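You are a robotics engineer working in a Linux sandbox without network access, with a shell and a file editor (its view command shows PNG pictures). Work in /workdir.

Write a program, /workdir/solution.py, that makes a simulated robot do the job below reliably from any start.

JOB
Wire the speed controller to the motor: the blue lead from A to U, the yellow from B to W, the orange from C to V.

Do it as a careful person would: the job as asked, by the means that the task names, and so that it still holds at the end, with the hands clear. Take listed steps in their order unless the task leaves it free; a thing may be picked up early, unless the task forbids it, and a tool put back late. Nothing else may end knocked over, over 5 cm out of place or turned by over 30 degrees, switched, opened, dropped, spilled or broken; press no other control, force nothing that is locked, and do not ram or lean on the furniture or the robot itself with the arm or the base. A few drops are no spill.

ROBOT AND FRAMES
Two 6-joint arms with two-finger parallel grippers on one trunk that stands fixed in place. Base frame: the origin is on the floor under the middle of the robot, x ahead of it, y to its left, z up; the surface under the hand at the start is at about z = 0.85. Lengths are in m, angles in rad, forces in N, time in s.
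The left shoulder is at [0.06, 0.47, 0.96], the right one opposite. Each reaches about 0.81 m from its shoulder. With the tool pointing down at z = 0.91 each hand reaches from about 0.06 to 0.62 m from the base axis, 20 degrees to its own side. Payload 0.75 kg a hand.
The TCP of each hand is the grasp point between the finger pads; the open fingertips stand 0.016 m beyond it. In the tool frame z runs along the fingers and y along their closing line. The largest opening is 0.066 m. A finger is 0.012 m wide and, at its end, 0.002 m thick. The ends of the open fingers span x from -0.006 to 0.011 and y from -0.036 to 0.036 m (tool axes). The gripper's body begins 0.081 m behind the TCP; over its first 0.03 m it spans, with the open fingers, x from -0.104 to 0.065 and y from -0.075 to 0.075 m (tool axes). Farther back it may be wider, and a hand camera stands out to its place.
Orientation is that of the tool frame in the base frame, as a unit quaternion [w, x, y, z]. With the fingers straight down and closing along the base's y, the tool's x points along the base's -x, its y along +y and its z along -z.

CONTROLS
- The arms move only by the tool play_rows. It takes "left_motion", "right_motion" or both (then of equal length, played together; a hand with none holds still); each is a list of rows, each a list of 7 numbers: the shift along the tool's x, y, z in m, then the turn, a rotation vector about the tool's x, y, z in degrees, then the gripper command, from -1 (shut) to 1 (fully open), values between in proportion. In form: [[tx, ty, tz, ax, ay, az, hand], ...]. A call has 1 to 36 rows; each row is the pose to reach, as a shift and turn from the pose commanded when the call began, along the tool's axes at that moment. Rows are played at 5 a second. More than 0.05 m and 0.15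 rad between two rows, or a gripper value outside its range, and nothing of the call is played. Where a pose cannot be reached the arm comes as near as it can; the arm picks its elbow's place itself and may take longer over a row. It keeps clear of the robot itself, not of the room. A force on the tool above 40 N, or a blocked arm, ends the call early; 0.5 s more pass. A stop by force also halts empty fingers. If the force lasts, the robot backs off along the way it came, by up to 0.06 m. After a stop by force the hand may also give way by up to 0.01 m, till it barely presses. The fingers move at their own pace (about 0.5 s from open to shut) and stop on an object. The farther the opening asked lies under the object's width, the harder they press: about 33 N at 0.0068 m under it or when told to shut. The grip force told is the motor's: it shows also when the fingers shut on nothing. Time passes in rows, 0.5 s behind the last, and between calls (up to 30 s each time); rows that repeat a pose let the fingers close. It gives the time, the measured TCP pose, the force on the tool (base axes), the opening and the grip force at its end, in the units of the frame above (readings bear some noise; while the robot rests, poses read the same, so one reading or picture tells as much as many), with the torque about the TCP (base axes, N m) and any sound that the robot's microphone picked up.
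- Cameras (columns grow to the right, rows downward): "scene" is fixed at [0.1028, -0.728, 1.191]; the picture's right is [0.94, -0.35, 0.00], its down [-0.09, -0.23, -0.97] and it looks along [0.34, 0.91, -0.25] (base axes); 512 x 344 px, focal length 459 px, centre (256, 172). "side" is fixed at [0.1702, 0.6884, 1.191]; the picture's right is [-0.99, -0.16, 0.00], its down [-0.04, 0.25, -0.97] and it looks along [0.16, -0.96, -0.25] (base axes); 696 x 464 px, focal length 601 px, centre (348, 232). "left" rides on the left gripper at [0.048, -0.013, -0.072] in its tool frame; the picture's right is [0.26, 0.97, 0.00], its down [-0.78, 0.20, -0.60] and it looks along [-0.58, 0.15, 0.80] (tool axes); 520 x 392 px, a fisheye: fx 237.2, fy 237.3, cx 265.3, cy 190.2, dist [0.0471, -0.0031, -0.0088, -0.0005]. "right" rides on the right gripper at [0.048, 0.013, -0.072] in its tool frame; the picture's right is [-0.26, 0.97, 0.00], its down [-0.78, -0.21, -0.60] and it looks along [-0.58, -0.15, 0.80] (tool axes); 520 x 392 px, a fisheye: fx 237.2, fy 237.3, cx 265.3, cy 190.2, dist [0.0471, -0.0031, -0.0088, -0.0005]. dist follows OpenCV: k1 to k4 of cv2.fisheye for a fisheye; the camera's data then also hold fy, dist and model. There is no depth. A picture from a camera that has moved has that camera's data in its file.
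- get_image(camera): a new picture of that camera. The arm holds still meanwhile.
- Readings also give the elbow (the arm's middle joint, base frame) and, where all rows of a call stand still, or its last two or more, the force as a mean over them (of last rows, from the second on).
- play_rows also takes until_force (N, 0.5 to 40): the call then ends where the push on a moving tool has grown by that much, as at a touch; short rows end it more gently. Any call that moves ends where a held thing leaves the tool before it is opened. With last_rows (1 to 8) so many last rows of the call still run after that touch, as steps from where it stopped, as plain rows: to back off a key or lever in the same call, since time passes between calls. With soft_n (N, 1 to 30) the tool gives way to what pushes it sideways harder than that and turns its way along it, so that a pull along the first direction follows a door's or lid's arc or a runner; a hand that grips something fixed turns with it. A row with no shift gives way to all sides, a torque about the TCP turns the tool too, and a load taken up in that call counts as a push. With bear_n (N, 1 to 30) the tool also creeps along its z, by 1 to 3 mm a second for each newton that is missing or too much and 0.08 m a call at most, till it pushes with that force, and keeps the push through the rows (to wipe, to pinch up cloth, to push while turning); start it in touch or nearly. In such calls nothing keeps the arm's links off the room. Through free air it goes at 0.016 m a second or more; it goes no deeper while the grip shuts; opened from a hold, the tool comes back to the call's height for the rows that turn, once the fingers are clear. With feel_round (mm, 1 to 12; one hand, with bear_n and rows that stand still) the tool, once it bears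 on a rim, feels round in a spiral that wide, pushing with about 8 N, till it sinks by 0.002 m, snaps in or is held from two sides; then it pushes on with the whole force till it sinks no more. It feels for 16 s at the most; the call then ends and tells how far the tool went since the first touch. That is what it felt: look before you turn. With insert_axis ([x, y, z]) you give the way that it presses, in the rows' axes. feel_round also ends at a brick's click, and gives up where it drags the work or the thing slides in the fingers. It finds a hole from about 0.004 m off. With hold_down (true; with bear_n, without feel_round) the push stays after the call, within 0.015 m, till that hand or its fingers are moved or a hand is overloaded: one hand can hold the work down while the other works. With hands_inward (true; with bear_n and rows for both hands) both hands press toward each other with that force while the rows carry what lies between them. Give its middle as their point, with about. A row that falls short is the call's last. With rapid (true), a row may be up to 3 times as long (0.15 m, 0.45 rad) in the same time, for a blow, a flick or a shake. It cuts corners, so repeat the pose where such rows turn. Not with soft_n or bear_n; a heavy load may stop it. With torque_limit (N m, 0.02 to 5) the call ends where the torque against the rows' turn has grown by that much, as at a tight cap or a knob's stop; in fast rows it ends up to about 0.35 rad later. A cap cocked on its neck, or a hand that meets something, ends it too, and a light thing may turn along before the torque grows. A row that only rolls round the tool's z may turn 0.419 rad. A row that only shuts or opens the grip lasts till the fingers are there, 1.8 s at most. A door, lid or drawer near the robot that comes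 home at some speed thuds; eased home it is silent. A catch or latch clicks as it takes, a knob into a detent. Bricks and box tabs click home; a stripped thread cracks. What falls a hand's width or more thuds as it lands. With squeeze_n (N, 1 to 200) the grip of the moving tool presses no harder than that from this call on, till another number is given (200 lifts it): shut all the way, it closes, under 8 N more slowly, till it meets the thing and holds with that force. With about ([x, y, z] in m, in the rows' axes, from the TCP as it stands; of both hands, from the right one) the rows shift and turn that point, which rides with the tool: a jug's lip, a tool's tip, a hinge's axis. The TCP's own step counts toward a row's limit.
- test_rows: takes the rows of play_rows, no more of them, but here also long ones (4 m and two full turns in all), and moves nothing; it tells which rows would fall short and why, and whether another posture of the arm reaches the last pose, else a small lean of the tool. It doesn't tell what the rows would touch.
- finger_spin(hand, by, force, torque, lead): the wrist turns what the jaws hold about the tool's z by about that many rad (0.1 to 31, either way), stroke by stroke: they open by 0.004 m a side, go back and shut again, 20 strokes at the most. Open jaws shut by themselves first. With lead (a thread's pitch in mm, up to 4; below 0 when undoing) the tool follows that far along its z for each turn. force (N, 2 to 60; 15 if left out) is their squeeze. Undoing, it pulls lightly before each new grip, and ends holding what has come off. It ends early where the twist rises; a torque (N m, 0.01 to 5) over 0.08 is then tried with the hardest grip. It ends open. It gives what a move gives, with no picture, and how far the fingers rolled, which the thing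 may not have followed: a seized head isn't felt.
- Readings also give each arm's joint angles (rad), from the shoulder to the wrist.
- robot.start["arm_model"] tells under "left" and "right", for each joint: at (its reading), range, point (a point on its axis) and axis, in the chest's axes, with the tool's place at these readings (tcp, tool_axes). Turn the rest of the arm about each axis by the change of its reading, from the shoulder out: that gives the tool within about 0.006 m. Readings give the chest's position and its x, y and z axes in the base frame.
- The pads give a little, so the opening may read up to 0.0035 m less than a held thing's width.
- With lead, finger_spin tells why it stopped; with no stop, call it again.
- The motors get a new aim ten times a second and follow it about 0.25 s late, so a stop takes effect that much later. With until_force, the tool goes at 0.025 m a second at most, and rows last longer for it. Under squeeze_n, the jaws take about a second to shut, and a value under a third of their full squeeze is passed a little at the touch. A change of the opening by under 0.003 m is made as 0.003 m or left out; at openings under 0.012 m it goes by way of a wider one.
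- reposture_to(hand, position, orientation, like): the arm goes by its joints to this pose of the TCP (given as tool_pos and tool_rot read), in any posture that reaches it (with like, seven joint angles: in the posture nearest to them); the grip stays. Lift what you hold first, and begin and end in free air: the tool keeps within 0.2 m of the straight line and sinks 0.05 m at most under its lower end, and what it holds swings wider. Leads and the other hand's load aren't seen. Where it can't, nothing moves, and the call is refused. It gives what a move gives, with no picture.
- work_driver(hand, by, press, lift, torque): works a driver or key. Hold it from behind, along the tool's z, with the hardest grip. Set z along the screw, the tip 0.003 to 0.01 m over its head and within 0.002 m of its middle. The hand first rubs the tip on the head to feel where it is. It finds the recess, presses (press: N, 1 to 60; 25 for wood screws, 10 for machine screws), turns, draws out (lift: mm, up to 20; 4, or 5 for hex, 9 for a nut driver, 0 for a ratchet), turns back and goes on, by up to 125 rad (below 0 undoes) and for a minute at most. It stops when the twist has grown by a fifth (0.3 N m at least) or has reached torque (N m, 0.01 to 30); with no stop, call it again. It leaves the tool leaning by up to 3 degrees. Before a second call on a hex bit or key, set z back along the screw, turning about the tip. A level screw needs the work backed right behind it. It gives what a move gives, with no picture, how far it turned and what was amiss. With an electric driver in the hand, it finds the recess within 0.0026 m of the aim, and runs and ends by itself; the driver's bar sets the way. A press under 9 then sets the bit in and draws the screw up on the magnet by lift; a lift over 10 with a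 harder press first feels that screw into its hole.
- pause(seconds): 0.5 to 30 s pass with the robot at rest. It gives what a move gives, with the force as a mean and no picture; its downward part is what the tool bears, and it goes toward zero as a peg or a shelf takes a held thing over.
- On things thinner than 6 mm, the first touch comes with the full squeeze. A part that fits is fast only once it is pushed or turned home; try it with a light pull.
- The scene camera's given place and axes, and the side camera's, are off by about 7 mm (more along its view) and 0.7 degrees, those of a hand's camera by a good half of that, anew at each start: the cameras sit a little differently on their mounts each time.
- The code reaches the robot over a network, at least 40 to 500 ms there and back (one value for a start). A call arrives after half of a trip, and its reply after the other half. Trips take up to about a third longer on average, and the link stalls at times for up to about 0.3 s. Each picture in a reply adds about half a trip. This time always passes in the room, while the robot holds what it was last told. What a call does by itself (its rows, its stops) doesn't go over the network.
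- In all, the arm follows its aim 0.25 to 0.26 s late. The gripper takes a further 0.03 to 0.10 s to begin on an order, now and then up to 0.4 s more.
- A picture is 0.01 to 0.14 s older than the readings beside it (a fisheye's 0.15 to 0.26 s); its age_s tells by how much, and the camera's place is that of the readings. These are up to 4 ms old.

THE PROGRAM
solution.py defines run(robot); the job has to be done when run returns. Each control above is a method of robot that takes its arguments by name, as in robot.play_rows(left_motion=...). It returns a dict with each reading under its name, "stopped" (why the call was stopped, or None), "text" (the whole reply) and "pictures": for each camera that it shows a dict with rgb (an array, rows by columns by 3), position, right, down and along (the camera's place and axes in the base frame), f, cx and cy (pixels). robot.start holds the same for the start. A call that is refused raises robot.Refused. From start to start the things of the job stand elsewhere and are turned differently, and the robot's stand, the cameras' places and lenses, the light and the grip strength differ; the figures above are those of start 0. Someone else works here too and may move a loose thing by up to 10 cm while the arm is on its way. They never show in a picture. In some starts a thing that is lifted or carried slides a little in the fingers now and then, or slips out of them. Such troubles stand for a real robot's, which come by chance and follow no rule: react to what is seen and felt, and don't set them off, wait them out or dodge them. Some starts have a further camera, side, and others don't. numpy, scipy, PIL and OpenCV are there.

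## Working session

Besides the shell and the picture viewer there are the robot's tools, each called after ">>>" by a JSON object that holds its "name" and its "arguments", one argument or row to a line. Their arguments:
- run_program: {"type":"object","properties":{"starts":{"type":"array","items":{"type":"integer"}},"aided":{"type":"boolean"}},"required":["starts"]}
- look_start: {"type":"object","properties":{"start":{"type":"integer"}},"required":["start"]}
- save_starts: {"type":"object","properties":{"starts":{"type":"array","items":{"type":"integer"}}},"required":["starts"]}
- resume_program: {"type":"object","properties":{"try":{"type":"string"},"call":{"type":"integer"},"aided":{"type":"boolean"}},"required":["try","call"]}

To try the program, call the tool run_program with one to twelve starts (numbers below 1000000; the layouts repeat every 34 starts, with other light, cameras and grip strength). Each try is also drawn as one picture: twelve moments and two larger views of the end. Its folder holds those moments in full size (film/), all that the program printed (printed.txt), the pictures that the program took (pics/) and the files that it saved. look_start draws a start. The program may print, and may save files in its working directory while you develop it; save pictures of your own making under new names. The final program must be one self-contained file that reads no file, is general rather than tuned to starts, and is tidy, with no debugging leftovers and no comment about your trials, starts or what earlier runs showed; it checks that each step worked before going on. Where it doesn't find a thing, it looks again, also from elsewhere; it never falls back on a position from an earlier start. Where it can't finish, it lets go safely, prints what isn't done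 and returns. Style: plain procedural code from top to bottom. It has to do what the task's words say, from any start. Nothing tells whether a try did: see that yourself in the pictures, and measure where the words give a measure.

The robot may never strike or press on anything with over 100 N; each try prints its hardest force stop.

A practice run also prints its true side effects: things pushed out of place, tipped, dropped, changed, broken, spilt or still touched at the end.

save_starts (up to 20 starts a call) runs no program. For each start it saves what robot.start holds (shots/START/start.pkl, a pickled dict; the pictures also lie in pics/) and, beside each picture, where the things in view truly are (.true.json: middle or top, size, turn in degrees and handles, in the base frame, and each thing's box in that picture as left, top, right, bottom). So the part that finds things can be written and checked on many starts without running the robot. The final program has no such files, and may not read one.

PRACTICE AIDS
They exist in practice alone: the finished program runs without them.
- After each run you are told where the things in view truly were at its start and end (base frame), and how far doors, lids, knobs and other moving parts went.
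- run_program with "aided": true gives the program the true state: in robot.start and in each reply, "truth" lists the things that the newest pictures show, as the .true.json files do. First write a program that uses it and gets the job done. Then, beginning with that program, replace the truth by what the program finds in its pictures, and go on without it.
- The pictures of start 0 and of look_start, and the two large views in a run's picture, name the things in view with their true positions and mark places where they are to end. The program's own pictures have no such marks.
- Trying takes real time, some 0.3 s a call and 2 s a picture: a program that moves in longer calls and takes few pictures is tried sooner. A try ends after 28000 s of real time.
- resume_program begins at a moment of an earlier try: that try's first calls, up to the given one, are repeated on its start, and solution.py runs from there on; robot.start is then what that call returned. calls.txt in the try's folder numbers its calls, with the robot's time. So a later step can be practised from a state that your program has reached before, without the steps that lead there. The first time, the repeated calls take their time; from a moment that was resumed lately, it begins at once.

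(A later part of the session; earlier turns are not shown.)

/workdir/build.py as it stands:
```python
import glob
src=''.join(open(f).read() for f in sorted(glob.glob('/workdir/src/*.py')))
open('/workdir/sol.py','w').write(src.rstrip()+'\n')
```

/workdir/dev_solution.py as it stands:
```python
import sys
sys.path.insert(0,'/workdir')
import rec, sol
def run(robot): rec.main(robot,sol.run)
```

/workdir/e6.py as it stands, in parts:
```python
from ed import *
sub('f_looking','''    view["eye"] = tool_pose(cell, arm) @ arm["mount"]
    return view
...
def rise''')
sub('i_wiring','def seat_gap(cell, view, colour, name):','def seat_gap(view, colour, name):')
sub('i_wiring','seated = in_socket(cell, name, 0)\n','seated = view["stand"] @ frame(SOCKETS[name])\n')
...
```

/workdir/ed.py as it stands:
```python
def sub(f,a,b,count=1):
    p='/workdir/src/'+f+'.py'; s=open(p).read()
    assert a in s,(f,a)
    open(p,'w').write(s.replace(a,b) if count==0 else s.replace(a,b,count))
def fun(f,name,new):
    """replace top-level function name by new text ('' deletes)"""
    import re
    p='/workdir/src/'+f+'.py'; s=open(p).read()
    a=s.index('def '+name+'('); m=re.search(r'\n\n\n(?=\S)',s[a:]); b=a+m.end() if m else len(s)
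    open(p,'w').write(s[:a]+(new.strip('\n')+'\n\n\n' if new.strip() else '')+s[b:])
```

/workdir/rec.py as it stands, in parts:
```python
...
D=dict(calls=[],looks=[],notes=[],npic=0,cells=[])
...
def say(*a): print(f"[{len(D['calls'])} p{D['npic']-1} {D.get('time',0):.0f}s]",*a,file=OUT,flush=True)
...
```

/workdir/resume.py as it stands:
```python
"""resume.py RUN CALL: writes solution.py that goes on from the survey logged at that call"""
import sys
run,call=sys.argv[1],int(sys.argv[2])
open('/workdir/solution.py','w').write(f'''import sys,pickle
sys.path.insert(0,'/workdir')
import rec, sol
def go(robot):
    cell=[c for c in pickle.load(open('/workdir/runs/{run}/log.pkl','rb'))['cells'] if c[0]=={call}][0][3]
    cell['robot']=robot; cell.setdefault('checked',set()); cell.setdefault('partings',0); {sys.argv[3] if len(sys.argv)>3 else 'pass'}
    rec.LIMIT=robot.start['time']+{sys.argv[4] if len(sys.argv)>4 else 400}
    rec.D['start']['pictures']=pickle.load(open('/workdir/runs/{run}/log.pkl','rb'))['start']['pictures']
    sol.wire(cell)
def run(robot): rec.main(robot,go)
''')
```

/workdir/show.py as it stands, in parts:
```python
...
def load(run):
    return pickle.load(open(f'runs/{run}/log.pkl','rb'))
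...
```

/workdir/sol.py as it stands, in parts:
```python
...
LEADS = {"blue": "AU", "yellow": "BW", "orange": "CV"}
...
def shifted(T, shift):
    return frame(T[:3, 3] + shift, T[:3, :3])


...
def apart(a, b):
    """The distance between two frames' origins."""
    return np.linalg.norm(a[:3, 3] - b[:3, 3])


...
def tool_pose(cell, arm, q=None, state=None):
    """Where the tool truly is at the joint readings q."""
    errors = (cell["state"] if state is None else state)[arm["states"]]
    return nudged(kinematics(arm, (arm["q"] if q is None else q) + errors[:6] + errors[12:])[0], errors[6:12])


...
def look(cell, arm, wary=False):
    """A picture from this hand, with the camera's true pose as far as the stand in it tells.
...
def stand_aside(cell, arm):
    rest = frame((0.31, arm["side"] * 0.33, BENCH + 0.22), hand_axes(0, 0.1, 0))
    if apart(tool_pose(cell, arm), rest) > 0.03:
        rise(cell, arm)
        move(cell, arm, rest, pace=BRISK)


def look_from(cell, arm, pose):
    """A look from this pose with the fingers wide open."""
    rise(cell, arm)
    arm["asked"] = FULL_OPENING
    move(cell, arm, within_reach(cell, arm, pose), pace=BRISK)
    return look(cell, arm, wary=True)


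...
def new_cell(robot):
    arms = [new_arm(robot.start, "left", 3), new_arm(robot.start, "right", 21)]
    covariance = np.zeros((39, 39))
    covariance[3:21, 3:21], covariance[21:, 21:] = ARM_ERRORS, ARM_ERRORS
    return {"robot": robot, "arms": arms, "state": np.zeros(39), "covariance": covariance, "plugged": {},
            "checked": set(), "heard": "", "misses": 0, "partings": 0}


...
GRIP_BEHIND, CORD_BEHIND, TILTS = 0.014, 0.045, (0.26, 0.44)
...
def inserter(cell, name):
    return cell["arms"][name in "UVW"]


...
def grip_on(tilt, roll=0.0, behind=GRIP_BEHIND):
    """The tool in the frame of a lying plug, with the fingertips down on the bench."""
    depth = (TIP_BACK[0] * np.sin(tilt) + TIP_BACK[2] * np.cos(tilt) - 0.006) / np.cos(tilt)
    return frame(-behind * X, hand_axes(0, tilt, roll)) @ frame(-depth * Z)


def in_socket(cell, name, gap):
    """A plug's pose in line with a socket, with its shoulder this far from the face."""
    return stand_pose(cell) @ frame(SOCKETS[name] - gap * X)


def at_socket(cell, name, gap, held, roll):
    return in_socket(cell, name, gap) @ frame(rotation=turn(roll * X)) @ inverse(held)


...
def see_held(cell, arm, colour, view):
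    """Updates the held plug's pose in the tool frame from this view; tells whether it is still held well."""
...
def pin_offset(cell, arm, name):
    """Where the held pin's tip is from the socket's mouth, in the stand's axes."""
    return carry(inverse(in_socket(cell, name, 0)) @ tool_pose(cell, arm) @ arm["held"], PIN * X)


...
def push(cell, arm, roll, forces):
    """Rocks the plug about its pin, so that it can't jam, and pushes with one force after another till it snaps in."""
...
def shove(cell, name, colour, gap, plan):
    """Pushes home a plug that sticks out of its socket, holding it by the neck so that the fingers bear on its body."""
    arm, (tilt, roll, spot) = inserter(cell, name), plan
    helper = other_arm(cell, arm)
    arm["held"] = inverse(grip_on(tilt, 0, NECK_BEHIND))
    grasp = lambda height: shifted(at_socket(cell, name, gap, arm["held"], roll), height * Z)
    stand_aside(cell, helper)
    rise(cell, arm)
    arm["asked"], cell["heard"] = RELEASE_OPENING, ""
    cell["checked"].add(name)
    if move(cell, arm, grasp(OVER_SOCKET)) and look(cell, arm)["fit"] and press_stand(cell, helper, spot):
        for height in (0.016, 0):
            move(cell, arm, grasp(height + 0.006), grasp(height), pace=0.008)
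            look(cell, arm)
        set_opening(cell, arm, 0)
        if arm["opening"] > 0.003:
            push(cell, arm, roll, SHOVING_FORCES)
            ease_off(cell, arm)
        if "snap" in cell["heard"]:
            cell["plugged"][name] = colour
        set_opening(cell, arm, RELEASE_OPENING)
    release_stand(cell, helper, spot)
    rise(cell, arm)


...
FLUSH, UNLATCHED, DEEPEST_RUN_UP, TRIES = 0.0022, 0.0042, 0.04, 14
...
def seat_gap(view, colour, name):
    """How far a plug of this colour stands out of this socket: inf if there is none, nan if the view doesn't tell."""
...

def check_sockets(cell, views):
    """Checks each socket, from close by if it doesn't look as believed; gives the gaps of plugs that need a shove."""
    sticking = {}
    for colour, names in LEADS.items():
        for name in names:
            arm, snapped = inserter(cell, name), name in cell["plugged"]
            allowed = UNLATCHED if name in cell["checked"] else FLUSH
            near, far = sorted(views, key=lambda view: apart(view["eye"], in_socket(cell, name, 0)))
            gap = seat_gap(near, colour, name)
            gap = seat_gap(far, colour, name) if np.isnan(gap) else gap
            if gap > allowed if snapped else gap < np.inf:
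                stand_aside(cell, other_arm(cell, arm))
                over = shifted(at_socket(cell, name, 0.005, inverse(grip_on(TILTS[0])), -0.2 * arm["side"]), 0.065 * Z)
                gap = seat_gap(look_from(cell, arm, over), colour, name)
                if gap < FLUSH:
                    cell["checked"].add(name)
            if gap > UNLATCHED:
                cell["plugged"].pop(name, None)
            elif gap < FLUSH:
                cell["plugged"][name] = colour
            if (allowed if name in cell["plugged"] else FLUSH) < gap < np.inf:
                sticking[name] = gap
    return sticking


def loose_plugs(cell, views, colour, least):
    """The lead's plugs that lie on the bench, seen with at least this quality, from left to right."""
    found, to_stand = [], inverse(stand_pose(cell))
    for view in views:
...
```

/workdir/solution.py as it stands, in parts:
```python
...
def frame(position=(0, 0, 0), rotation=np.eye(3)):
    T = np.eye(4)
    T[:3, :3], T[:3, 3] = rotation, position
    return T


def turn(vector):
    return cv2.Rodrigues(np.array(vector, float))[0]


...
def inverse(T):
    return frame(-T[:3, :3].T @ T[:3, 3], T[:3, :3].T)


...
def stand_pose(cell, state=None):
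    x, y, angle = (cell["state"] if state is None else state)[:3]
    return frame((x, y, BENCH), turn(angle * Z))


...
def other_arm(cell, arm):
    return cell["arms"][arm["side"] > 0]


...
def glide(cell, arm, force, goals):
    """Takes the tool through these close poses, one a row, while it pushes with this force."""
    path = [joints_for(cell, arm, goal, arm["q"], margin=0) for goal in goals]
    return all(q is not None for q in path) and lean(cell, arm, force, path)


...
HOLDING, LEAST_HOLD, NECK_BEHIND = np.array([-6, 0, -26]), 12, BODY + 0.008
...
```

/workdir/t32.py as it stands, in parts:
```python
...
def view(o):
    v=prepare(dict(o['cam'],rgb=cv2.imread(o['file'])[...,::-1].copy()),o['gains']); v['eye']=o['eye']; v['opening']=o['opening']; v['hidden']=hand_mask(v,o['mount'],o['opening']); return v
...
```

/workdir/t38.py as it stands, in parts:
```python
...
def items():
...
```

```bash
cd /workdir && cp solution.py final_v14.py && cat > patch_ft.py <<'EOF'
import sol,rec,numpy as np
orig=sol.ease_off
def show(cell,arm,tag):
    v=sol.look(cell,arm); T=rec.D['truth']; tool=sol.tool_pose(cell,arm)
    p=min([t for t in T if 'plug' in t['name']],key=lambda t:np.linalg.norm(np.array(t['centre'])-tool[:3,3]))
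    st=[t for t in T if 'stand' in t['name']]
    name=min(sol.SOCKETS,key=lambda n:sol.apart(sol.in_socket(cell,n,0),tool))
    sol.see_held(cell,arm,p['name'].split()[0],v)
    rec.say('   FT',tag,p['centre'],st and st[0]['centre'],'seen',sol.pin_offset(cell,arm,name)*1000,arm['load'][:3],repr(cell['heard']))
def ease_off(cell,arm):
    if 'snap' in cell['heard']:
        show(cell,arm,'snap')
        for f in (17,21,25):
            cell['heard']=''; sol.push(cell,arm,0,(f,)); show(cell,arm,f)
        cell['heard']='snap'
    orig(cell,arm)
sol.ease_off=ease_off
EOF
python3 resume.py 031_start399 280 "import patch_ft" 300
```

```text
(no output)
```

>>> {"name": "resume_program", "arguments": {
  "try": "031_start399",
  "call": 280,
  "aided": true
}}

```text
start 399: the program ran to its end; ended at 668 s after 51 calls; force stops 0; side effects: none; picture: runs/034_start399/film.png
truly, at the start (base frame, m): yellow lead middle [0.334, 0.207, 0.853]; yellow plug middle [0.392, 0.279, 0.856], turned -71.0 degrees; yellow plug middle [0.425, 0.189, 0.856], turned -70.0 degrees; orange lead middle [0.348, 0.04, 0.853]; orange plug middle [0.407, 0.11, 0.856], turned -72.0 degrees; orange plug middle [0.437, 0.02, 0.856], turned -70.0 degrees; blue lead middle [0.346, -0.033, 0.854]; blue plug middle [0.439, -0.037, 0.856], turned -124.0 degrees; blue plug middle [0.385, -0.117, 0.856], turned -124.0 degrees; motor test stand middle [0.535, 0.048, 0.883], turned -89.0 degrees; receiver switch middle [0.613, 0.004, 0.873], slid to 0.0 (shut 0.0, open 0.01); servo test board middle [0.645, -0.04, 0.872], turned -84.0 degrees; spares tray middle [0.64, 0.465, 0.857], turned -87.0 degrees; servo arm middle [0.677, -0.082, 0.899], turned to -0.0 degrees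 (shut -50.0, open 50.0); new battery lead middle [0.648, 0.482, 0.854]
truly, at the end (base frame, m): yellow lead middle [0.443, 0.028, 0.876]; yellow plug middle [0.493, 0.132, 0.882], turned -88.0 degrees; yellow plug middle [0.497, -0.075, 0.882], turned -89.0 degrees; orange lead middle [0.421, 0.027, 0.876]; orange plug middle [0.494, 0.096, 0.882], turned -89.0 degrees; orange plug middle [0.496, -0.039, 0.882], turned -89.0 degrees; blue lead middle [0.428, 0.082, 0.87]; blue plug middle [0.492, 0.168, 0.882], turned -88.0 degrees; blue plug middle [0.496, -0.003, 0.882], turned -89.0 degrees; motor test stand middle [0.536, 0.047, 0.883], turned -89.0 degrees; receiver switch middle [0.613, 0.004, 0.873], slid to 0.0 (shut 0.0, open 0.01); servo arm middle [0.677, -0.082, 0.899], turned to -0.0 degrees (shut -50.0, open 50.0); servo test board middle [0.645, -0.04, 0.872], turned -84.0 degrees
truly, parts that move: receiver switch slides from 0 (shut) to 10 (open) mm: 0 at the start, 0 to 0 on the way, 0 at the end; servo arm turns from -50 (shut) to 50 (open) degrees: -0 at the start, -0 to -0 on the way, -0 at the end; tester button slides from 0 (shut) to 3 (open) mm: -0 at the start, -0 to -0 on the way, -0 at the end
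```

```bash
cd /workdir && cp final_v14.py solution.py; cat runs/034_start399/trace.txt | cut -c1-200
```

```text
[4 p1 566s]   contact [221, 173]
[4 p1 566s] SURVEY UABWC stand [503.4  49.   27.9]
[4 p1 566s]    orange (-92,-120,8 -55d)
[4 p1 566s]   pick r (-92,-120,8 -55d) (0.26, 0.0) run-up 0
[18 p7 590s]   insert V 0.35 (-0.04, -1.3, 0.6, -0.26)
[25 p9 607s]       press True [ 6.3 -1.2 22.1] [ 12.1 -39.5  57.5]
[29 p11 615s]       tip [ 3.1  1.5 -1.7] [ 1.8  0.5 -0.6] sh 0.60 76 [-5.8 -4.9 -1.5]
[31 p11 624s]       push False 3.0F-8,-2,-4 7.7F-10,0,-5 helper [-0.3 -0.1 -0.1]
[35 p12 638s]       push True 2.3F-15,-1,-4 5.9F-18,0,-4 8.9F-22,-2,-6 helper [-0.2  0.3  0. ]
[36 p13 638s]    FT snap [0.494, -0.039, 0.882] [0.535, 0.048, 0.883] seen [17.2  1.5  0.1] [-21.6  -2.8  -6.1] 'snap'
[37 p13 643s]       push False 3.1F-21,-8,-3 helper [-0.1  0.1  0. ]
[38 p14 643s]    FT 17 [0.494, -0.039, 0.882] [0.535, 0.048, 0.883] seen [15.3 -0.2  1.5] [-20.4  -7.9  -2.9] ''
[39 p14 648s]       push False 2.6F-25,-7,-3 helper [-0.1 -0.  -0.1]
[40 p15 648s]    FT 21 [0.495, -0.039, 0.882] [0.535, 0.048, 0.883] seen [14.8 -0.1  0.4] [-24.6  -7.7  -3. ] ''
[41 p15 651s]    !! play_rows stopped in row 6 (right hand): the arm was blocked (hand on something outside); the commanded pose is now the measured one None []
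[41 p15 651s]       push False 2.6F2,2,6 helper [-0.8  0.3  0.4]
[42 p16 651s]       unreg r 0.32/41 s0
[42 p16 651s]    FT 25 [0.495, -0.039, 0.882] [0.536, 0.047, 0.883] seen [16.8 -0.3  3.5] [2.2 2.2 5.8] ''
[47 p16 660s]     seated
[51 p18 668s] SURVEY UABWCV stand [504.7  47.8  28.8]
[51 p18 668s] real 221 cpu 19
```

```bash
cd /workdir && rm -rf src_v14 && cp -r src src_v14 && cat > /tmp/e.py <<'EOF'
from ed import *
fun('h_handling','push','''
def push(cell, arm, roll, forces):
    """Rocks the plug about its pin, so that it can't jam, and pushes with one force after another.

    It snaps in a little short of the face, so one more push follows the snap."""
    helper, angles = other_arm(cell, arm), np.linspace(0, 2 * np.pi, 15)
    holding, start = tool_pose(cell, helper), tool_pose(cell, arm)
    rocking = [frame(rotation=turn((0, 0.055 * np.sin(angle), 0.02 * np.sin(2 * angle)))) for angle in angles]
    for force in forces:
        astray = apart(start, tool_pose(cell, arm)) > 0.016 or apart(holding, tool_pose(cell, helper)) > 0.008
        if astray or helper["load"][2] < LEAST_HOLD:
            break
        axes = (stand_pose(cell) @ frame(rotation=turn(roll * X)))[:3, :3]
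        pivot, snapped = arm["held"] @ frame(0.011 * X), "snap" in cell["heard"]
        centre = frame((tool_pose(cell, arm) @ pivot)[:3, 3], axes)
        if not glide(cell, arm, force * axes[:, 0], [centre @ rock @ inverse(pivot) for rock in rocking]) or snapped:
            break
''')
EOF
PYTHONPATH=. python3 /tmp/e.py && python3 build.py && python3 tidy.py | tail -2 && cp dev_solution.py solution.py
```

```text
long [] lines 1594 triple blank False
['        print("The test stand can\'t be found.")', '    print("Not done: " + ", ".join(missing) if missing else "All three leads are plugged in.")']
```

>>> {"name": "run_program", "arguments": {
  "starts": [83,56,50,110,90,284,4049,32],
  "aided": true
}}

```text
start 83: the program ran to its end; ended at 748 s after 386 calls; force stops 0; side effects: none; picture: runs/035_start83/film.png
truly, at the start (base frame, m): yellow lead middle [0.289, 0.19, 0.854]; yellow plug middle [0.364, 0.244, 0.856], turned -84.0 degrees; yellow plug middle [0.372, 0.148, 0.856], turned -87.0 degrees; orange lead middle [0.313, 0.163, 0.853]; orange plug middle [0.39, 0.214, 0.856], turned -88.0 degrees; orange plug middle [0.393, 0.118, 0.856], turned -89.0 degrees; blue lead middle [0.3, -0.009, 0.853]; blue plug middle [0.386, 0.025, 0.856], turned -99.0 degrees; blue plug middle [0.37, -0.069, 0.856], turned -99.0 degrees; motor test stand middle [0.484, 0.13, 0.883], turned -90.0 degrees; receiver switch middle [0.563, 0.054, 0.873], slid to 0.0 (shut 0.0, open 0.01)
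truly, at the end (base frame, m): yellow lead middle [0.39, 0.114, 0.878]; yellow plug middle [0.444, 0.216, 0.882], turned -90.0 degrees; yellow plug middle [0.441, 0.008, 0.882], turned -92.0 degrees; orange lead middle [0.368, 0.116, 0.878]; orange plug middle [0.444, 0.18, 0.882], turned -91.0 degrees; orange plug middle [0.442, 0.044, 0.882], turned -91.0 degrees; blue lead middle [0.378, 0.167, 0.871]; blue plug middle [0.445, 0.252, 0.882], turned -90.0 degrees; blue plug middle [0.442, 0.08, 0.882], turned -91.0 degrees; motor test stand middle [0.485, 0.129, 0.883], turned -91.0 degrees; spares tray middle [0.59, 0.515, 0.857], turned -87.0 degrees; receiver switch middle [0.563, 0.054, 0.873], slid to 0.0 (shut 0.0, open 0.01)
truly, parts that move: receiver switch slides from 0 (shut) to 10 (open) mm: 0 at the start, 0 to 0 on the way, 0 at the end; servo arm turns from -50 (shut) to 50 (open) degrees: -0 at the start, -0 to -0 on the way, -0 at the end; tester button slides from 0 (shut) to 3 (open) mm: -0 at the start, -0 to -0 on the way, -0 at the end
All three leads are plugged in.

start 56: the program ran to its end; ended at 703 s after 346 calls; force stops 0; side effects: none; picture: runs/035_start56/film.png
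truly, at the start (base frame, m): yellow lead middle [0.233, 0.089, 0.854]; yellow plug middle [0.312, 0.135, 0.856], turned -90.0 degrees; yellow plug middle [0.313, 0.043, 0.856], turned -91.0 degrees; orange lead middle [0.26, 0.116, 0.853]; orange plug middle [0.335, 0.17, 0.856], turned -85.0 degrees; orange plug middle [0.343, 0.074, 0.856], turned -86.0 degrees; blue lead middle [0.243, -0.106, 0.853]; blue plug middle [0.32, -0.055, 0.856], turned -88.0 degrees; blue plug middle [0.324, -0.151, 0.856], turned -88.0 degrees; motor test stand middle [0.438, 0.074, 0.883], turned -89.0 degrees; receiver switch middle [0.513, -0.046, 0.873], slid to 0.0 (shut 0.0, open 0.01); servo test board middle [0.545, -0.09, 0.872], turned -84.0 degrees; servo arm middle [0.577, -0.132, 0.899], turned to -0.0 degrees (shut -50.0, open 50.0); spares tray middle [0.54, 0.415, 0.857], turned -87.0 degrees; new charge port middle [0.587, 0.387, 0.86], turned -87.0 degrees; tester button middle [0.667, 0.013, 0.89], slid to -0.0 (shut 0.0, open 0.003)
truly, at the end (base frame, m): yellow lead middle [0.344, 0.054, 0.877]; yellow plug middle [0.394, 0.159, 0.882], turned -88.0 degrees; yellow plug middle [0.399, -0.049, 0.882], turned -89.0 degrees; orange lead middle [0.322, 0.053, 0.876]; orange plug middle [0.395, 0.123, 0.882], turned -88.0 degrees; orange plug middle [0.398, -0.013, 0.882], turned -89.0 degrees; blue lead middle [0.331, 0.106, 0.869]; blue plug middle [0.393, 0.195, 0.882], turned -88.0 degrees; blue plug middle [0.397, 0.023, 0.882], turned -89.0 degrees; spares tray middle [0.54, 0.415, 0.857], turned -87.0 degrees; motor test stand middle [0.438, 0.074, 0.883], turned -88.0 degrees; servo arm middle [0.577, -0.132, 0.899], turned to -0.0 degrees (shut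 -50.0, open 50.0); servo test board middle [0.545, -0.09, 0.872], turned -84.0 degrees; receiver switch middle [0.513, -0.046, 0.873], slid to 0.0 (shut 0.0, open 0.01)
truly, parts that move: receiver switch slides from 0 (shut) to 10 (open) mm: 0 at the start, 0 to 0 on the way, 0 at the end; servo arm turns from -50 (shut) to 50 (open) degrees: -0 at the start, -0 to -0 on the way, -0 at the end; tester button slides from 0 (shut) to 3 (open) mm: -0 at the start, -0 to -0 on the way, -0 at the end
All three leads are plugged in.

start 50: the program ran to its end; ended at 976 s after 446 calls; force stops 0; side effects: none; picture: runs/035_start50/film.png
truly, at the start (base frame, m): yellow lead middle [0.332, 0.097, 0.853]; yellow plug middle [0.388, 0.171, 0.856], turned -68.0 degrees; yellow plug middle [0.423, 0.081, 0.856], turned -69.0 degrees; orange lead middle [0.375, 0.168, 0.853]; orange plug middle [0.45, 0.222, 0.856], turned -86.0 degrees; orange plug middle [0.457, 0.126, 0.856], turned -86.0 degrees; blue lead middle [0.354, -0.064, 0.853]; blue plug middle [0.431, -0.013, 0.856], turned -88.0 degrees; blue plug middle [0.435, -0.109, 0.856], turned -88.0 degrees; motor test stand middle [0.534, 0.092, 0.883], turned -90.0 degrees; receiver switch middle [0.613, 0.004, 0.873], slid to 0.0 (shut 0.0, open 0.01); servo test board middle [0.645, -0.04, 0.872], turned -84.0 degrees; servo arm middle [0.677, -0.082, 0.899], turned to -0.0 degrees (shut -50.0, open 50.0)
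truly, at the end (base frame, m): yellow lead middle [0.446, 0.078, 0.877]; yellow plug middle [0.502, 0.179, 0.882], turned -92.0 degrees; yellow plug middle [0.492, -0.028, 0.882], turned -93.0 degrees; orange lead middle [0.423, 0.079, 0.877]; orange plug middle [0.501, 0.143, 0.882], turned -93.0 degrees; orange plug middle [0.494, 0.007, 0.882], turned -92.0 degrees; blue lead middle [0.436, 0.136, 0.87]; blue plug middle [0.504, 0.215, 0.882], turned -93.0 degrees; blue plug middle [0.496, 0.044, 0.882], turned -93.0 degrees; motor test stand middle [0.54, 0.092, 0.883], turned -93.0 degrees; spares tray middle [0.64, 0.465, 0.857], turned -87.0 degrees; new charge port middle [0.687, 0.437, 0.86], turned -87.0 degrees
truly, parts that move: receiver switch slides from 0 (shut) to 10 (open) mm: 0 at the start, 0 to 0 on the way, 0 at the end; servo arm turns from -50 (shut) to 50 (open) degrees: -0 at the start, -0 to -0 on the way, -0 at the end; tester button slides from 0 (shut) to 3 (open) mm: -0 at the start, -0 to -0 on the way, -0 at the end
All three leads are plugged in.

start 110: the program ran to its end; ended at 860 s after 382 calls; force stops 0; side effects: none; picture: runs/035_start110/film.png
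truly, at the start (base frame, m): yellow lead middle [0.389, 0.275, 0.853]; yellow plug middle [0.475, 0.31, 0.856], turned -99.0 degrees; yellow plug middle [0.459, 0.216, 0.856], turned -99.0 degrees; orange lead middle [0.307, 0.118, 0.853]; orange plug middle [0.38, 0.174, 0.856], turned -84.0 degrees; orange plug middle [0.39, 0.078, 0.856], turned -84.0 degrees; blue lead middle [0.299, -0.091, 0.853]; blue plug middle [0.389, -0.071, 0.856], turned -109.0 degrees; blue plug middle [0.358, -0.162, 0.856], turned -109.0 degrees; motor test stand middle [0.477, 0.008, 0.883], turned -91.0 degrees; cover screw middle [0.538, 0.387, 0.854], turned 3.0 degrees; cover screw middle [0.549, 0.388, 0.854], turned 3.0 degrees; cover screw middle [0.561, 0.388, 0.854], turned 3.0 degrees; receiver switch middle [0.563, -0.046, 0.873], slid to 0.0 (shut 0.0, open 0.01); cover screw middle [0.573, 0.389, 0.854], turned 3.0 degrees; spares tray middle [0.59, 0.415, 0.857], turned -87.0 degrees
truly, at the end (base frame, m): yellow lead middle [0.383, -0.008, 0.876]; yellow plug middle [0.437, 0.094, 0.882], turned -90.0 degrees; yellow plug middle [0.434, -0.113, 0.882], turned -92.0 degrees; orange lead middle [0.361, -0.007, 0.877]; orange plug middle [0.437, 0.059, 0.882], turned -91.0 degrees; orange plug middle [0.434, -0.077, 0.882], turned -91.0 degrees; blue lead middle [0.371, 0.046, 0.87]; blue plug middle [0.438, 0.131, 0.882], turned -91.0 degrees; blue plug middle [0.435, -0.041, 0.882], turned -91.0 degrees; cover screw middle [0.538, 0.387, 0.854], turned 3.0 degrees; cover screw middle [0.549, 0.388, 0.854], turned 3.0 degrees; cover screw middle [0.561, 0.388, 0.854], turned 3.0 degrees; cover screw middle [0.573, 0.389, 0.854], turned 3.0 degrees; spares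 tray middle [0.59, 0.415, 0.857], turned -87.0 degrees; new battery lead middle [0.598, 0.432, 0.854]; new charge port middle [0.637, 0.387, 0.86], turned -87.0 degrees
truly, parts that move: receiver switch slides from 0 (shut) to 10 (open) mm: 0 at the start, 0 to 0 on the way, 0 at the end; servo arm turns from -50 (shut) to 50 (open) degrees: -0 at the start, -0 to -0 on the way, -0 at the end; tester button slides from 0 (shut) to 3 (open) mm: -0 at the start, -0 to -0 on the way, -0 at the end
All three leads are plugged in.

start 90: the program ran to its end; ended at 660 s after 348 calls; force stops 0; side effects: none; picture: runs/035_start90/film.png
truly, at the start (base frame, m): yellow lead middle [0.233, 0.089, 0.854]; yellow plug middle [0.312, 0.135, 0.856], turned -90.0 degrees; yellow plug middle [0.313, 0.043, 0.856], turned -91.0 degrees; orange lead middle [0.26, 0.116, 0.853]; orange plug middle [0.335, 0.17, 0.856], turned -85.0 degrees; orange plug middle [0.343, 0.074, 0.856], turned -86.0 degrees; blue lead middle [0.243, -0.106, 0.853]; blue plug middle [0.32, -0.055, 0.856], turned -88.0 degrees; blue plug middle [0.324, -0.151, 0.856], turned -88.0 degrees; motor test stand middle [0.438, 0.074, 0.883], turned -89.0 degrees; receiver switch middle [0.513, -0.046, 0.873], slid to 0.0 (shut 0.0, open 0.01); servo test board middle [0.545, -0.09, 0.872], turned -84.0 degrees; servo arm middle [0.577, -0.132, 0.899], turned to -0.0 degrees (shut -50.0, open 50.0); spares tray middle [0.54, 0.415, 0.857], turned -87.0 degrees; new charge port middle [0.587, 0.387, 0.86], turned -87.0 degrees; new battery lead middle [0.548, 0.432, 0.854]
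truly, at the end (base frame, m): yellow lead middle [0.346, 0.052, 0.877]; yellow plug middle [0.394, 0.158, 0.882], turned -87.0 degrees; yellow plug middle [0.404, -0.05, 0.882], turned -88.0 degrees; orange lead middle [0.325, 0.051, 0.877]; orange plug middle [0.396, 0.122, 0.882], turned -87.0 degrees; orange plug middle [0.402, -0.014, 0.882], turned -87.0 degrees; blue lead middle [0.332, 0.105, 0.87]; blue plug middle [0.393, 0.194, 0.882], turned -87.0 degrees; blue plug middle [0.401, 0.022, 0.882], turned -88.0 degrees; spares tray middle [0.54, 0.415, 0.857], turned -87.0 degrees; motor test stand middle [0.44, 0.074, 0.883], turned -87.0 degrees; new battery lead middle [0.548, 0.432, 0.854]; new charge port middle [0.587, 0.387, 0.86], turned -87.0 degrees; new battery plug middle [0.576, 0.448, 0.856], turned -90.0 degrees; servo arm middle [0.577, -0.132, 0.899], turned to -0.0 degrees (shut -50.0, open 50.0); servo test board middle [0.545, -0.09, 0.872], turned -84.0 degrees
truly, parts that move: receiver switch slides from 0 (shut) to 10 (open) mm: 0 at the start, 0 to 0 on the way, 0 at the end; servo arm turns from -50 (shut) to 50 (open) degrees: -0 at the start, -0 to -0 on the way, -0 at the end; tester button slides from 0 (shut) to 3 (open) mm: -0 at the start, -0 to -0 on the way, -0 at the end
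All three leads are plugged in.

start 284: the program ran to its end; ended at 659 s after 349 calls; force stops 0; side effects: none; picture: runs/035_start284/film.png
truly, at the start (base frame, m): yellow lead middle [0.294, 0.245, 0.852]; yellow plug middle [0.379, 0.28, 0.856], turned -99.0 degrees; yellow plug middle [0.364, 0.185, 0.856], turned -99.0 degrees; orange lead middle [0.358, 0.052, 0.853]; orange plug middle [0.421, 0.119, 0.856], turned -74.0 degrees; orange plug middle [0.447, 0.027, 0.856], turned -74.0 degrees; blue lead middle [0.341, -0.068, 0.853]; blue plug middle [0.413, -0.011, 0.856], turned -83.0 degrees; blue plug middle [0.425, -0.106, 0.856], turned -83.0 degrees; motor test stand middle [0.537, 0.085, 0.883], turned -90.0 degrees; receiver switch middle [0.613, 0.004, 0.873], slid to 0.0 (shut 0.0, open 0.01); servo test board middle [0.645, -0.04, 0.872], turned -84.0 degrees; servo arm middle [0.677, -0.082, 0.899], turned to -0.0 degrees (shut -50.0, open 50.0)
truly, at the end (base frame, m): yellow lead middle [0.449, 0.071, 0.877]; yellow plug middle [0.505, 0.172, 0.882], turned -92.0 degrees; yellow plug middle [0.496, -0.035, 0.882], turned -93.0 degrees; orange lead middle [0.426, 0.072, 0.876]; orange plug middle [0.503, 0.136, 0.882], turned -92.0 degrees; orange plug middle [0.497, 0.0, 0.882], turned -93.0 degrees; blue lead middle [0.437, 0.127, 0.87]; blue plug middle [0.505, 0.208, 0.882], turned -92.0 degrees; blue plug middle [0.499, 0.036, 0.882], turned -93.0 degrees; motor test stand middle [0.543, 0.085, 0.883], turned -92.0 degrees; spares tray middle [0.64, 0.465, 0.857], turned -87.0 degrees; new battery lead middle [0.648, 0.482, 0.854]; new charge port middle [0.687, 0.437, 0.86], turned -87.0 degrees
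truly, parts that move: receiver switch slides from 0 (shut) to 10 (open) mm: 0 at the start, 0 to 0 on the way, 0 at the end; servo arm turns from -50 (shut) to 50 (open) degrees: -0 at the start, -0 to -0 on the way, -0 at the end; tester button slides from 0 (shut) to 3 (open) mm: -0 at the start, -0 to -0 on the way, -0 at the end
All three leads are plugged in.

start 4049: the program ran to its end; ended at 715 s after 314 calls; force stops 0; side effects: none; picture: runs/035_start4049/film.png
truly, at the start (base frame, m): yellow lead middle [0.299, 0.135, 0.853]; yellow plug middle [0.364, 0.2, 0.856], turned -77.0 degrees; yellow plug middle [0.386, 0.106, 0.856], turned -77.0 degrees; orange lead middle [0.288, -0.063, 0.853]; orange plug middle [0.329, 0.02, 0.856], turned -58.0 degrees; orange plug middle [0.38, -0.062, 0.856], turned -58.0 degrees; blue lead middle [0.32, -0.156, 0.853]; blue plug middle [0.401, -0.112, 0.856], turned -93.0 degrees; blue plug middle [0.396, -0.208, 0.856], turned -93.0 degrees; motor test stand middle [0.478, 0.019, 0.883], turned -89.0 degrees; receiver switch middle [0.563, -0.096, 0.873], slid to 0.0 (shut 0.0, open 0.01); servo test board middle [0.595, -0.14, 0.872], turned -84.0 degrees; servo arm middle [0.627, -0.182, 0.899], turned to -0.0 degrees (shut -50.0, open 50.0); cover screw middle [0.549, 0.338, 0.854], turned 3.0 degrees
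truly, at the end (base frame, m): yellow lead middle [0.385, -0.001, 0.877]; yellow plug middle [0.435, 0.103, 0.882], turned -88.0 degrees; yellow plug middle [0.44, -0.104, 0.882], turned -89.0 degrees; orange lead middle [0.363, -0.002, 0.876]; orange plug middle [0.436, 0.068, 0.882], turned -89.0 degrees; orange plug middle [0.439, -0.068, 0.882], turned -89.0 degrees; blue lead middle [0.371, 0.052, 0.87]; blue plug middle [0.434, 0.14, 0.882], turned -88.0 degrees; blue plug middle [0.438, -0.032, 0.882], turned -89.0 degrees; spares tray middle [0.59, 0.365, 0.857], turned -87.0 degrees; new battery lead middle [0.598, 0.382, 0.854]; motor test stand middle [0.478, 0.019, 0.883], turned -89.0 degrees; servo arm middle [0.627, -0.182, 0.899], turned to -0.0 degrees (shut -50.0, open 50.0); new battery plug middle [0.626, 0.398, 0.856], turned -90.0 degrees; new charge port middle [0.637, 0.337, 0.86], turned -87.0 degrees; receiver switch middle [0.563, -0.096, 0.873], slid to 0.0 (shut 0.0, open 0.01)
truly, parts that move: receiver switch slides from 0 (shut) to 10 (open) mm: 0 at the start, 0 to 0 on the way, 0 at the end; servo arm turns from -50 (shut) to 50 (open) degrees: -0 at the start, -0 to -0 on the way, -0 at the end; tester button slides from 0 (shut) to 3 (open) mm: -0 at the start, -0 to -0 on the way, -0 at the end
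All three leads are plugged in.

start 32: the program ran to its end; ended at 721 s after 345 calls; force stops 0; side effects: none; picture: runs/035_start32/film.png
truly, at the start (base frame, m): yellow lead middle [0.292, 0.238, 0.853]; yellow plug middle [0.374, 0.281, 0.856], turned -94.0 degrees; yellow plug middle [0.368, 0.185, 0.856], turned -94.0 degrees; orange lead middle [0.329, 0.055, 0.853]; orange plug middle [0.409, 0.1, 0.856], turned -92.0 degrees; orange plug middle [0.405, 0.004, 0.856], turned -92.0 degrees; blue lead middle [0.291, -0.103, 0.853]; blue plug middle [0.378, -0.072, 0.856], turned -102.0 degrees; blue plug middle [0.358, -0.166, 0.856], turned -102.0 degrees; motor test stand middle [0.487, 0.035, 0.883], turned -90.0 degrees; receiver switch middle [0.563, -0.046, 0.873], slid to 0.0 (shut 0.0, open 0.01); servo test board middle [0.595, -0.09, 0.872], turned -84.0 degrees; servo arm middle [0.627, -0.132, 0.899], turned to -0.0 degrees (shut -50.0, open 50.0)
truly, at the end (base frame, m): yellow lead middle [0.393, 0.018, 0.877]; yellow plug middle [0.446, 0.121, 0.882], turned -89.0 degrees; yellow plug middle [0.445, -0.087, 0.882], turned -91.0 degrees; orange lead middle [0.371, 0.018, 0.876]; orange plug middle [0.446, 0.085, 0.882], turned -90.0 degrees; orange plug middle [0.445, -0.051, 0.882], turned -90.0 degrees; blue lead middle [0.381, 0.07, 0.87]; blue plug middle [0.446, 0.157, 0.882], turned -90.0 degrees; blue plug middle [0.446, -0.015, 0.882], turned -90.0 degrees; spares tray middle [0.59, 0.415, 0.857], turned -87.0 degrees; new battery lead middle [0.598, 0.432, 0.854]; motor test stand middle [0.487, 0.035, 0.883], turned -90.0 degrees; new charge port middle [0.637, 0.387, 0.86], turned -87.0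 degrees; servo arm middle [0.627, -0.132, 0.899], turned to -0.0 degrees (shut -50.0, open 50.0); new battery plug middle [0.626, 0.448, 0.856], turned -90.0 degrees; servo test board middle [0.595, -0.09, 0.872], turned -84.0 degrees
truly, parts that move: receiver switch slides from 0 (shut) to 10 (open) mm: 0 at the start, 0 to 0 on the way, 0 at the end; servo arm turns from -50 (shut) to 50 (open) degrees: -0 at the start, -0 to -0 on the way, -0 at the end; tester button slides from 0 (shut) to 3 (open) mm: -0 at the start, -0 to -0 on the way, -0 at the end
All three leads are plugged in.
```

```bash
cd /workdir && python3 gaps.py 035; grep -h '!!\|SHOVE\|NOT ' runs/035*/trace.txt | cut -c1-140; python3 br.py 035_start50 | cut -c1-1100
```

```text
8 mean [0.29 0.27 0.01 0.12 0.35 0.22] hist [ 0  1 27 17  2  1  0  0]
035_start284 [ 1.5 -0.1  0.4  0.1  0.5 -0. ] first [ 0.5 -0.8 -0.   0.2  1.2  1. ] last [ 0.5 -0.8 -0.   0.5  1.2  1. ]
[243 p81 538s]       NOT INSIDE
[77 p27 138s]    !! play_rows stopped in row 5 (right hand): the arm was blocked; the commanded pose is now the measured one None []
[120 p39 223s]     NOT SEATED
[280 p93 618s]    !! play_rows stopped in row 2 (left hand): the held thing left the tool; the commanded pose is now the measured one None [
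035_start50 {contact [0, 0]} |p8 l(-57,-108,2) {slid 0.58>0.73 -1mm} >(-133,-1) |p15 r(-117,-128,-23) U ~-2 +3 |p28 l(-127,22,29) A ~-2 +3 |p40 l(-114,76,24) B ~-2 +3 |p53 yellow (-73,-20,6 -20d) EXTRA VIEWS 6 {DRAW OUT (-73,-20,6 -20d)} {shut on 0.0011} |p62 l(-113,-17,-39) >(-116,-59) |p70 r(-118,-66,-33) W ~~-2 +2 |p85 {DRAW OUT (-55,127,7 11d)} {shut on 0.0015} |p90 {DRAW OUT (-40,33,7 7d)} {slid 0.73>1.00 -7mm} {!! play_rows stopped in row 2 (left hand): the held thing left the tool; the commanded pos} {move failed left (-99,17,37 -174d) straddle} {shut on 0.0} |p98 {DRAW OUT (-40,33,7 8d)} {shut on 0.0019} |p104 l(-112,23,5) >(-127,-30) |p112 l(-108,111,24) C ~-2 +2 |p125 r(-119,-47,-47) {PICK FAILED} |p133 r(-118,-47,-48) V ~-2 +2 |p146 END 976s real 1216 cpu 133
```

```bash
cd /workdir && grep -A6 "insert A" runs/035_start284/trace.txt | cut -c1-150; python3 - <<'EOF'
import glob,re,collections
C=collections.Counter(); hard=[]
for f in sorted(glob.glob('/workdir/runs/02[4-9]*/trace.txt')+glob.glob('/workdir/runs/03[01]*/trace.txt')):
    L=open(f).read().split('\n')
    for i,l in enumerate(L):
        if '  insert ' in l: n=l.split('insert ')[1][0]; k=0
        if ' push ' in l and 'SHOVE' not in ''.join(L[i-4:i]):
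            k=k+l.count('F-')+len(re.findall(r'F\d',l))
            if 'push True' in l and 'F' in l.split('helper')[0]:
                C[k]+=1
                if k>=5: hard.append(f.split('/')[-2][:3]+'_%d'%(int(f.split('/')[-2][9:])%34)+n+':'+l.split('helper')[0].split()[-1].split('F')[0])
print(sorted(C.items()),hard)
EOF
```

```text
[97 p34 171s]   insert A -0.1 (-0.04, 0.87, 0.6, 0.0)
[104 p36 186s]       press True [ 9.3  4.7 18.8] [ 11.5 -39.4  57.2]
[108 p38 192s]       tip [3.2 0.8 0.1] [3.3 0.4 0.4] sh 0.94 40 [-9.5  7.  -0.2]
[110 p38 201s]       push False 4.7F-5,0,-6 7.1F-12,2,-6 helper [-0.7  0.1  0.2]
[114 p39 213s]       push False 1.7F-15,2,-6 7.0F-16,1,-7 14.7F-14,-2,-12 helper [-0.2 -0.3 -0.3]
[120 p39 223s]     NOT SEATED
[127 p42 235s]       gap A 1.7 close
[(2, 27), (3, 170), (4, 124), (5, 14), (6, 1), (9, 1)] ['024_21W:4.3', '024_29W:3.0', '026_17V:4.6', '026_11V:11.1', '026_8A:8.4', '026_8W:4.5', '026_8V:9.0', '026_25V:13.9', '026_15W:3.5', '027_16A:9.7', '028_8W:6.8', '029_25U:7.8', '030_4V:10.9', '030_12A:15.9', '031_25A:7.6', '031_25U:9.2']
```

```bash
cd /workdir && python3 - <<'EOF'
import glob,pickle
for d in sorted(glob.glob('runs/02[3-9]*')+glob.glob('runs/03[015]*')):
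    D=pickle.load(open(d+'/log.pkl','rb'))
    S=[i+1 for i,c in enumerate(D['calls']) if 'snap' in str(c[2].get('heard',''))]
    if len(S)!=6: print(d,S)
EOF
sed -n 22,32p runs/035_start284/trace.txt | cut -c1-140; grep -h "gap [A-W] [0-9.-]* close" runs/02[4-9]*/trace.txt runs/03[015]*/trace.txt | awk '{print $6}' | sort -n | tr '\n' ' '
```

```text
runs/027_start76 [70, 106, 166, 208, 265]
runs/027_start8012 [70, 107, 171, 214, 335]
runs/030_start263 []
runs/030_start297 []
runs/030_start331 []
runs/035_start284 [76, 178, 246, 288, 336]
[97 p34 171s]   insert A -0.1 (-0.04, 0.87, 0.6, 0.0)
[104 p36 186s]       press True [ 9.3  4.7 18.8] [ 11.5 -39.4  57.2]
[108 p38 192s]       tip [3.2 0.8 0.1] [3.3 0.4 0.4] sh 0.94 40 [-9.5  7.  -0.2]
[110 p38 201s]       push False 4.7F-5,0,-6 7.1F-12,2,-6 helper [-0.7  0.1  0.2]
[114 p39 213s]       push False 1.7F-15,2,-6 7.0F-16,1,-7 14.7F-14,-2,-12 helper [-0.2 -0.3 -0.3]
[120 p39 223s]     NOT SEATED
[127 p42 235s]       gap A 1.7 close
[127 p42 235s] SURVEY UA stand [508.1  89.2 -34.3] CHANGED {'A'}
[127 p42 235s]    yellow (-136,185,7 -6d) (-146,88,8 -6d)
[127 p42 235s]   pick l (-146,88,8 -6d) (0.26, 0.0) run-up 0
[140 p48 251s]   set down (-118,-20,7 17d)
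0.6 0.6 1.0 1.1 1.1 1.2 1.3 1.6 1.6 1.7 1.9 2.5 2.8 3.7 9.1 9.1 9.2 
```

```bash
cd /workdir && python3 - <<'EOF'
import glob,pickle,collections
C=collections.Counter()
for d in sorted(glob.glob('runs/02[3-9]*')+glob.glob('runs/03[015]*')):
    D=pickle.load(open(d+'/log.pkl','rb'))
    for c in D['calls']:
        if c[2].get('heard'): C[c[0],str(c[2]['heard'])]+=1
    keys=[c[2].keys() for c in D['calls'] if c[0]=='get_image'][0]
print(C,list(keys))
EOF
cat > /tmp/e.py <<'EOF'
from ed import *
fun('i_wiring','check_sockets','''
def check_sockets(cell, views):
    """Checks each socket, from close by if it doesn't look as believed; gives the gaps of plugs that need a shove.

    A plug that wasn't heard to snap counts as seated only if it looks flush after two shoves."""
    sticking = {}
    for colour, names in LEADS.items():
        for name in names:
            arm, snapped = inserter(cell, name), name in cell["plugged"]
            allowed = UNLATCHED if name in cell["checked"] or name in cell["shoved"] else FLUSH
            near, far = sorted(views, key=lambda view: apart(view["eye"], in_socket(cell, name, 0)))
            gap = seat_gap(near, colour, name)
            gap = seat_gap(far, colour, name) if np.isnan(gap) else gap
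            if gap > allowed if snapped else gap < np.inf:
                stand_aside(cell, other_arm(cell, arm))
                over = shifted(at_socket(cell, name, 0.005, inverse(grip_on(TILTS[0])), -0.2 * arm["side"]), 0.065 * Z)
                close_gap = seat_gap(look_from(cell, arm, over), colour, name)
                gap = gap if np.isnan(close_gap) and not snapped else close_gap
                if gap < FLUSH:
                    cell["checked"].add(name)
            if gap > UNLATCHED:
                cell["plugged"].pop(name, None)
            elif gap < FLUSH and cell["shoved"].count(name) > 1:
                cell["plugged"][name] = colour
            if gap < np.inf and (gap > allowed or name not in cell["plugged"]):
                sticking[name] = gap
    return sticking
''')
sub('h_handling','''    cell["checked"].add(name)
''','''    cell["shoved"].append(name)
''')
sub('f_looking','"checked": set(), "heard"','"checked": set(), "shoved": [], "heard"')
EOF
PYTHONPATH=. python3 /tmp/e.py && python3 build.py && python3 tidy.py | tail -2 | head -1; python3 - <<'EOF'
import pickle
D=pickle.load(open('/workdir/runs/035_start284/log.pkl','rb')); print([c[0] for c in D['cells']])
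EOF
```

```text
Counter({('play_rows', 'snap'): 435}) ['stopped', 'text', 'taken', 'truth']
long [] lines 1597 triple blank False
[24, 46, 86, 124, 148, 189, 211, 257, 299, 347]
```

```bash
cd /workdir && python3 resume.py 035_start284 124 "cell['shoved']=[]; sol.TRIES=14" 130
```

```text
(no output)
```

>>> {"name": "resume_program", "arguments": {
  "try": "035_start284",
  "call": 124,
  "aided": true
}}

```text
start 284: the program ran to its end; ended at 362 s after 75 calls; force stops 0; side effects: mt stand is still touched; mt yellow b is still touched; picture: runs/036_start284/film.png
truly, at the start (base frame, m): yellow lead middle [0.294, 0.245, 0.852]; yellow plug middle [0.379, 0.28, 0.856], turned -99.0 degrees; yellow plug middle [0.364, 0.185, 0.856], turned -99.0 degrees; orange lead middle [0.358, 0.052, 0.853]; orange plug middle [0.421, 0.119, 0.856], turned -74.0 degrees; orange plug middle [0.447, 0.027, 0.856], turned -74.0 degrees; blue lead middle [0.341, -0.068, 0.853]; blue plug middle [0.413, -0.011, 0.856], turned -83.0 degrees; blue plug middle [0.425, -0.106, 0.856], turned -83.0 degrees; motor test stand middle [0.537, 0.085, 0.883], turned -90.0 degrees; receiver switch middle [0.613, 0.004, 0.873], slid to 0.0 (shut 0.0, open 0.01); servo test board middle [0.645, -0.04, 0.872], turned -84.0 degrees; servo arm middle [0.677, -0.082, 0.899], turned to -0.0 degrees (shut -50.0, open 50.0)
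truly, at the end (base frame, m): yellow lead middle [0.392, 0.157, 0.864]; yellow plug middle [0.507, 0.173, 0.882], turned -94.0 degrees; yellow plug middle [0.397, 0.066, 0.857], turned -129.0 degrees; orange lead middle [0.358, 0.052, 0.853]; orange plug middle [0.421, 0.119, 0.856], turned -74.0 degrees; orange plug middle [0.447, 0.027, 0.856], turned -74.0 degrees; blue lead middle [0.439, 0.127, 0.873]; blue plug middle [0.512, 0.208, 0.882], turned -93.0 degrees; blue plug middle [0.501, 0.037, 0.882], turned -94.0 degrees; motor test stand middle [0.545, 0.084, 0.883], turned -94.0 degrees; receiver switch middle [0.613, 0.004, 0.873], slid to 0.0 (shut 0.0, open 0.01); servo test board middle [0.645, -0.04, 0.872], turned -84.0 degrees; servo arm middle [0.677, -0.082, 0.899], turned to -0.0 degrees (shut -50.0, open 50.0); tester button middle [0.767, 0.063, 0.89], slid to -0.0 (shut 0.0, open 0.003); battery tester middle [0.8, 0.1, 0.872], turned -94.0 degrees; new charge port middle [0.687, 0.437, 0.86], turned -87.0 degrees
truly, parts that move: receiver switch slides from 0 (shut) to 10 (open) mm: 0 at the start, 0 to 0 on the way, 0 at the end; servo arm turns from -50 (shut) to 50 (open) degrees: -0 at the start, -0 to -0 on the way, -0 at the end; tester button slides from 0 (shut) to 3 (open) mm: -0 at the start, -0 to -0 on the way, -0 at the end
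CRASH
```

```bash
cd /workdir && cp sol.py solution.py; grep -v "^ " runs/036_start284/trace.txt | cut -c1-150 | head -16
```

```text
[4 p1 231s]   contact [0, 263]
[7 p2 238s]       gap A 1.6 close
[7 p2 238s] SURVEY U stand [508.   89.4 -29.4] {'A': np.float64(0.0016054794924290627)}
[7 p2 238s]   SHOVE A
[15 p4 252s]       press True [ 7.1  2.2 19.5] [ 14.4 -39.5  58.2]
[22 p6 265s]       push True 2.9F-19,3,-5 10.2F-17,1,-10 helper [-0.5 -0.5 -0.1]
[31 p8 279s] SURVEY UA stand [509.7  90.3 -42.2]
[31 p8 279s]    yellow (-138,184,7 -5d) (-147,88,8 -6d)
[31 p8 279s]   pick l (-147,88,8 -6d) (0.26, 0.0) run-up 0
[43 p13 296s]   set down (-117,-18,6 34d)
[51 p15 313s] SURVEY UA stand [512.   89.6 -45.3]
[51 p15 313s]    yellow (-157,112,7 48d) (-115,-21,7 31d)
[51 p15 313s]   pick l (-157,112,7 48d) (0.26, 0.0) run-up 0
[62 p20 330s]   insert B -0.1 (-0.04, 0.45, 0.6, 0.26)
[69 p22 347s]       press True [ 5.3  0.5 21.7] [ 13.5 -38.4  58.5]
[73 p24 354s]       tip [3.7 0.8 0.1] [ 4.2 -0.   0.6] sh 1.00 42 [-7.6  3.6  0.1]
```

```bash
cd /workdir && rm -rf src_v15 && cp -r src src_v15 && cp sol.py final_v15.py && cmp sol.py solution.py && grep -c "import rec" solution.py; python3 -c "print(170012%34)"
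```

```text
0
12
```

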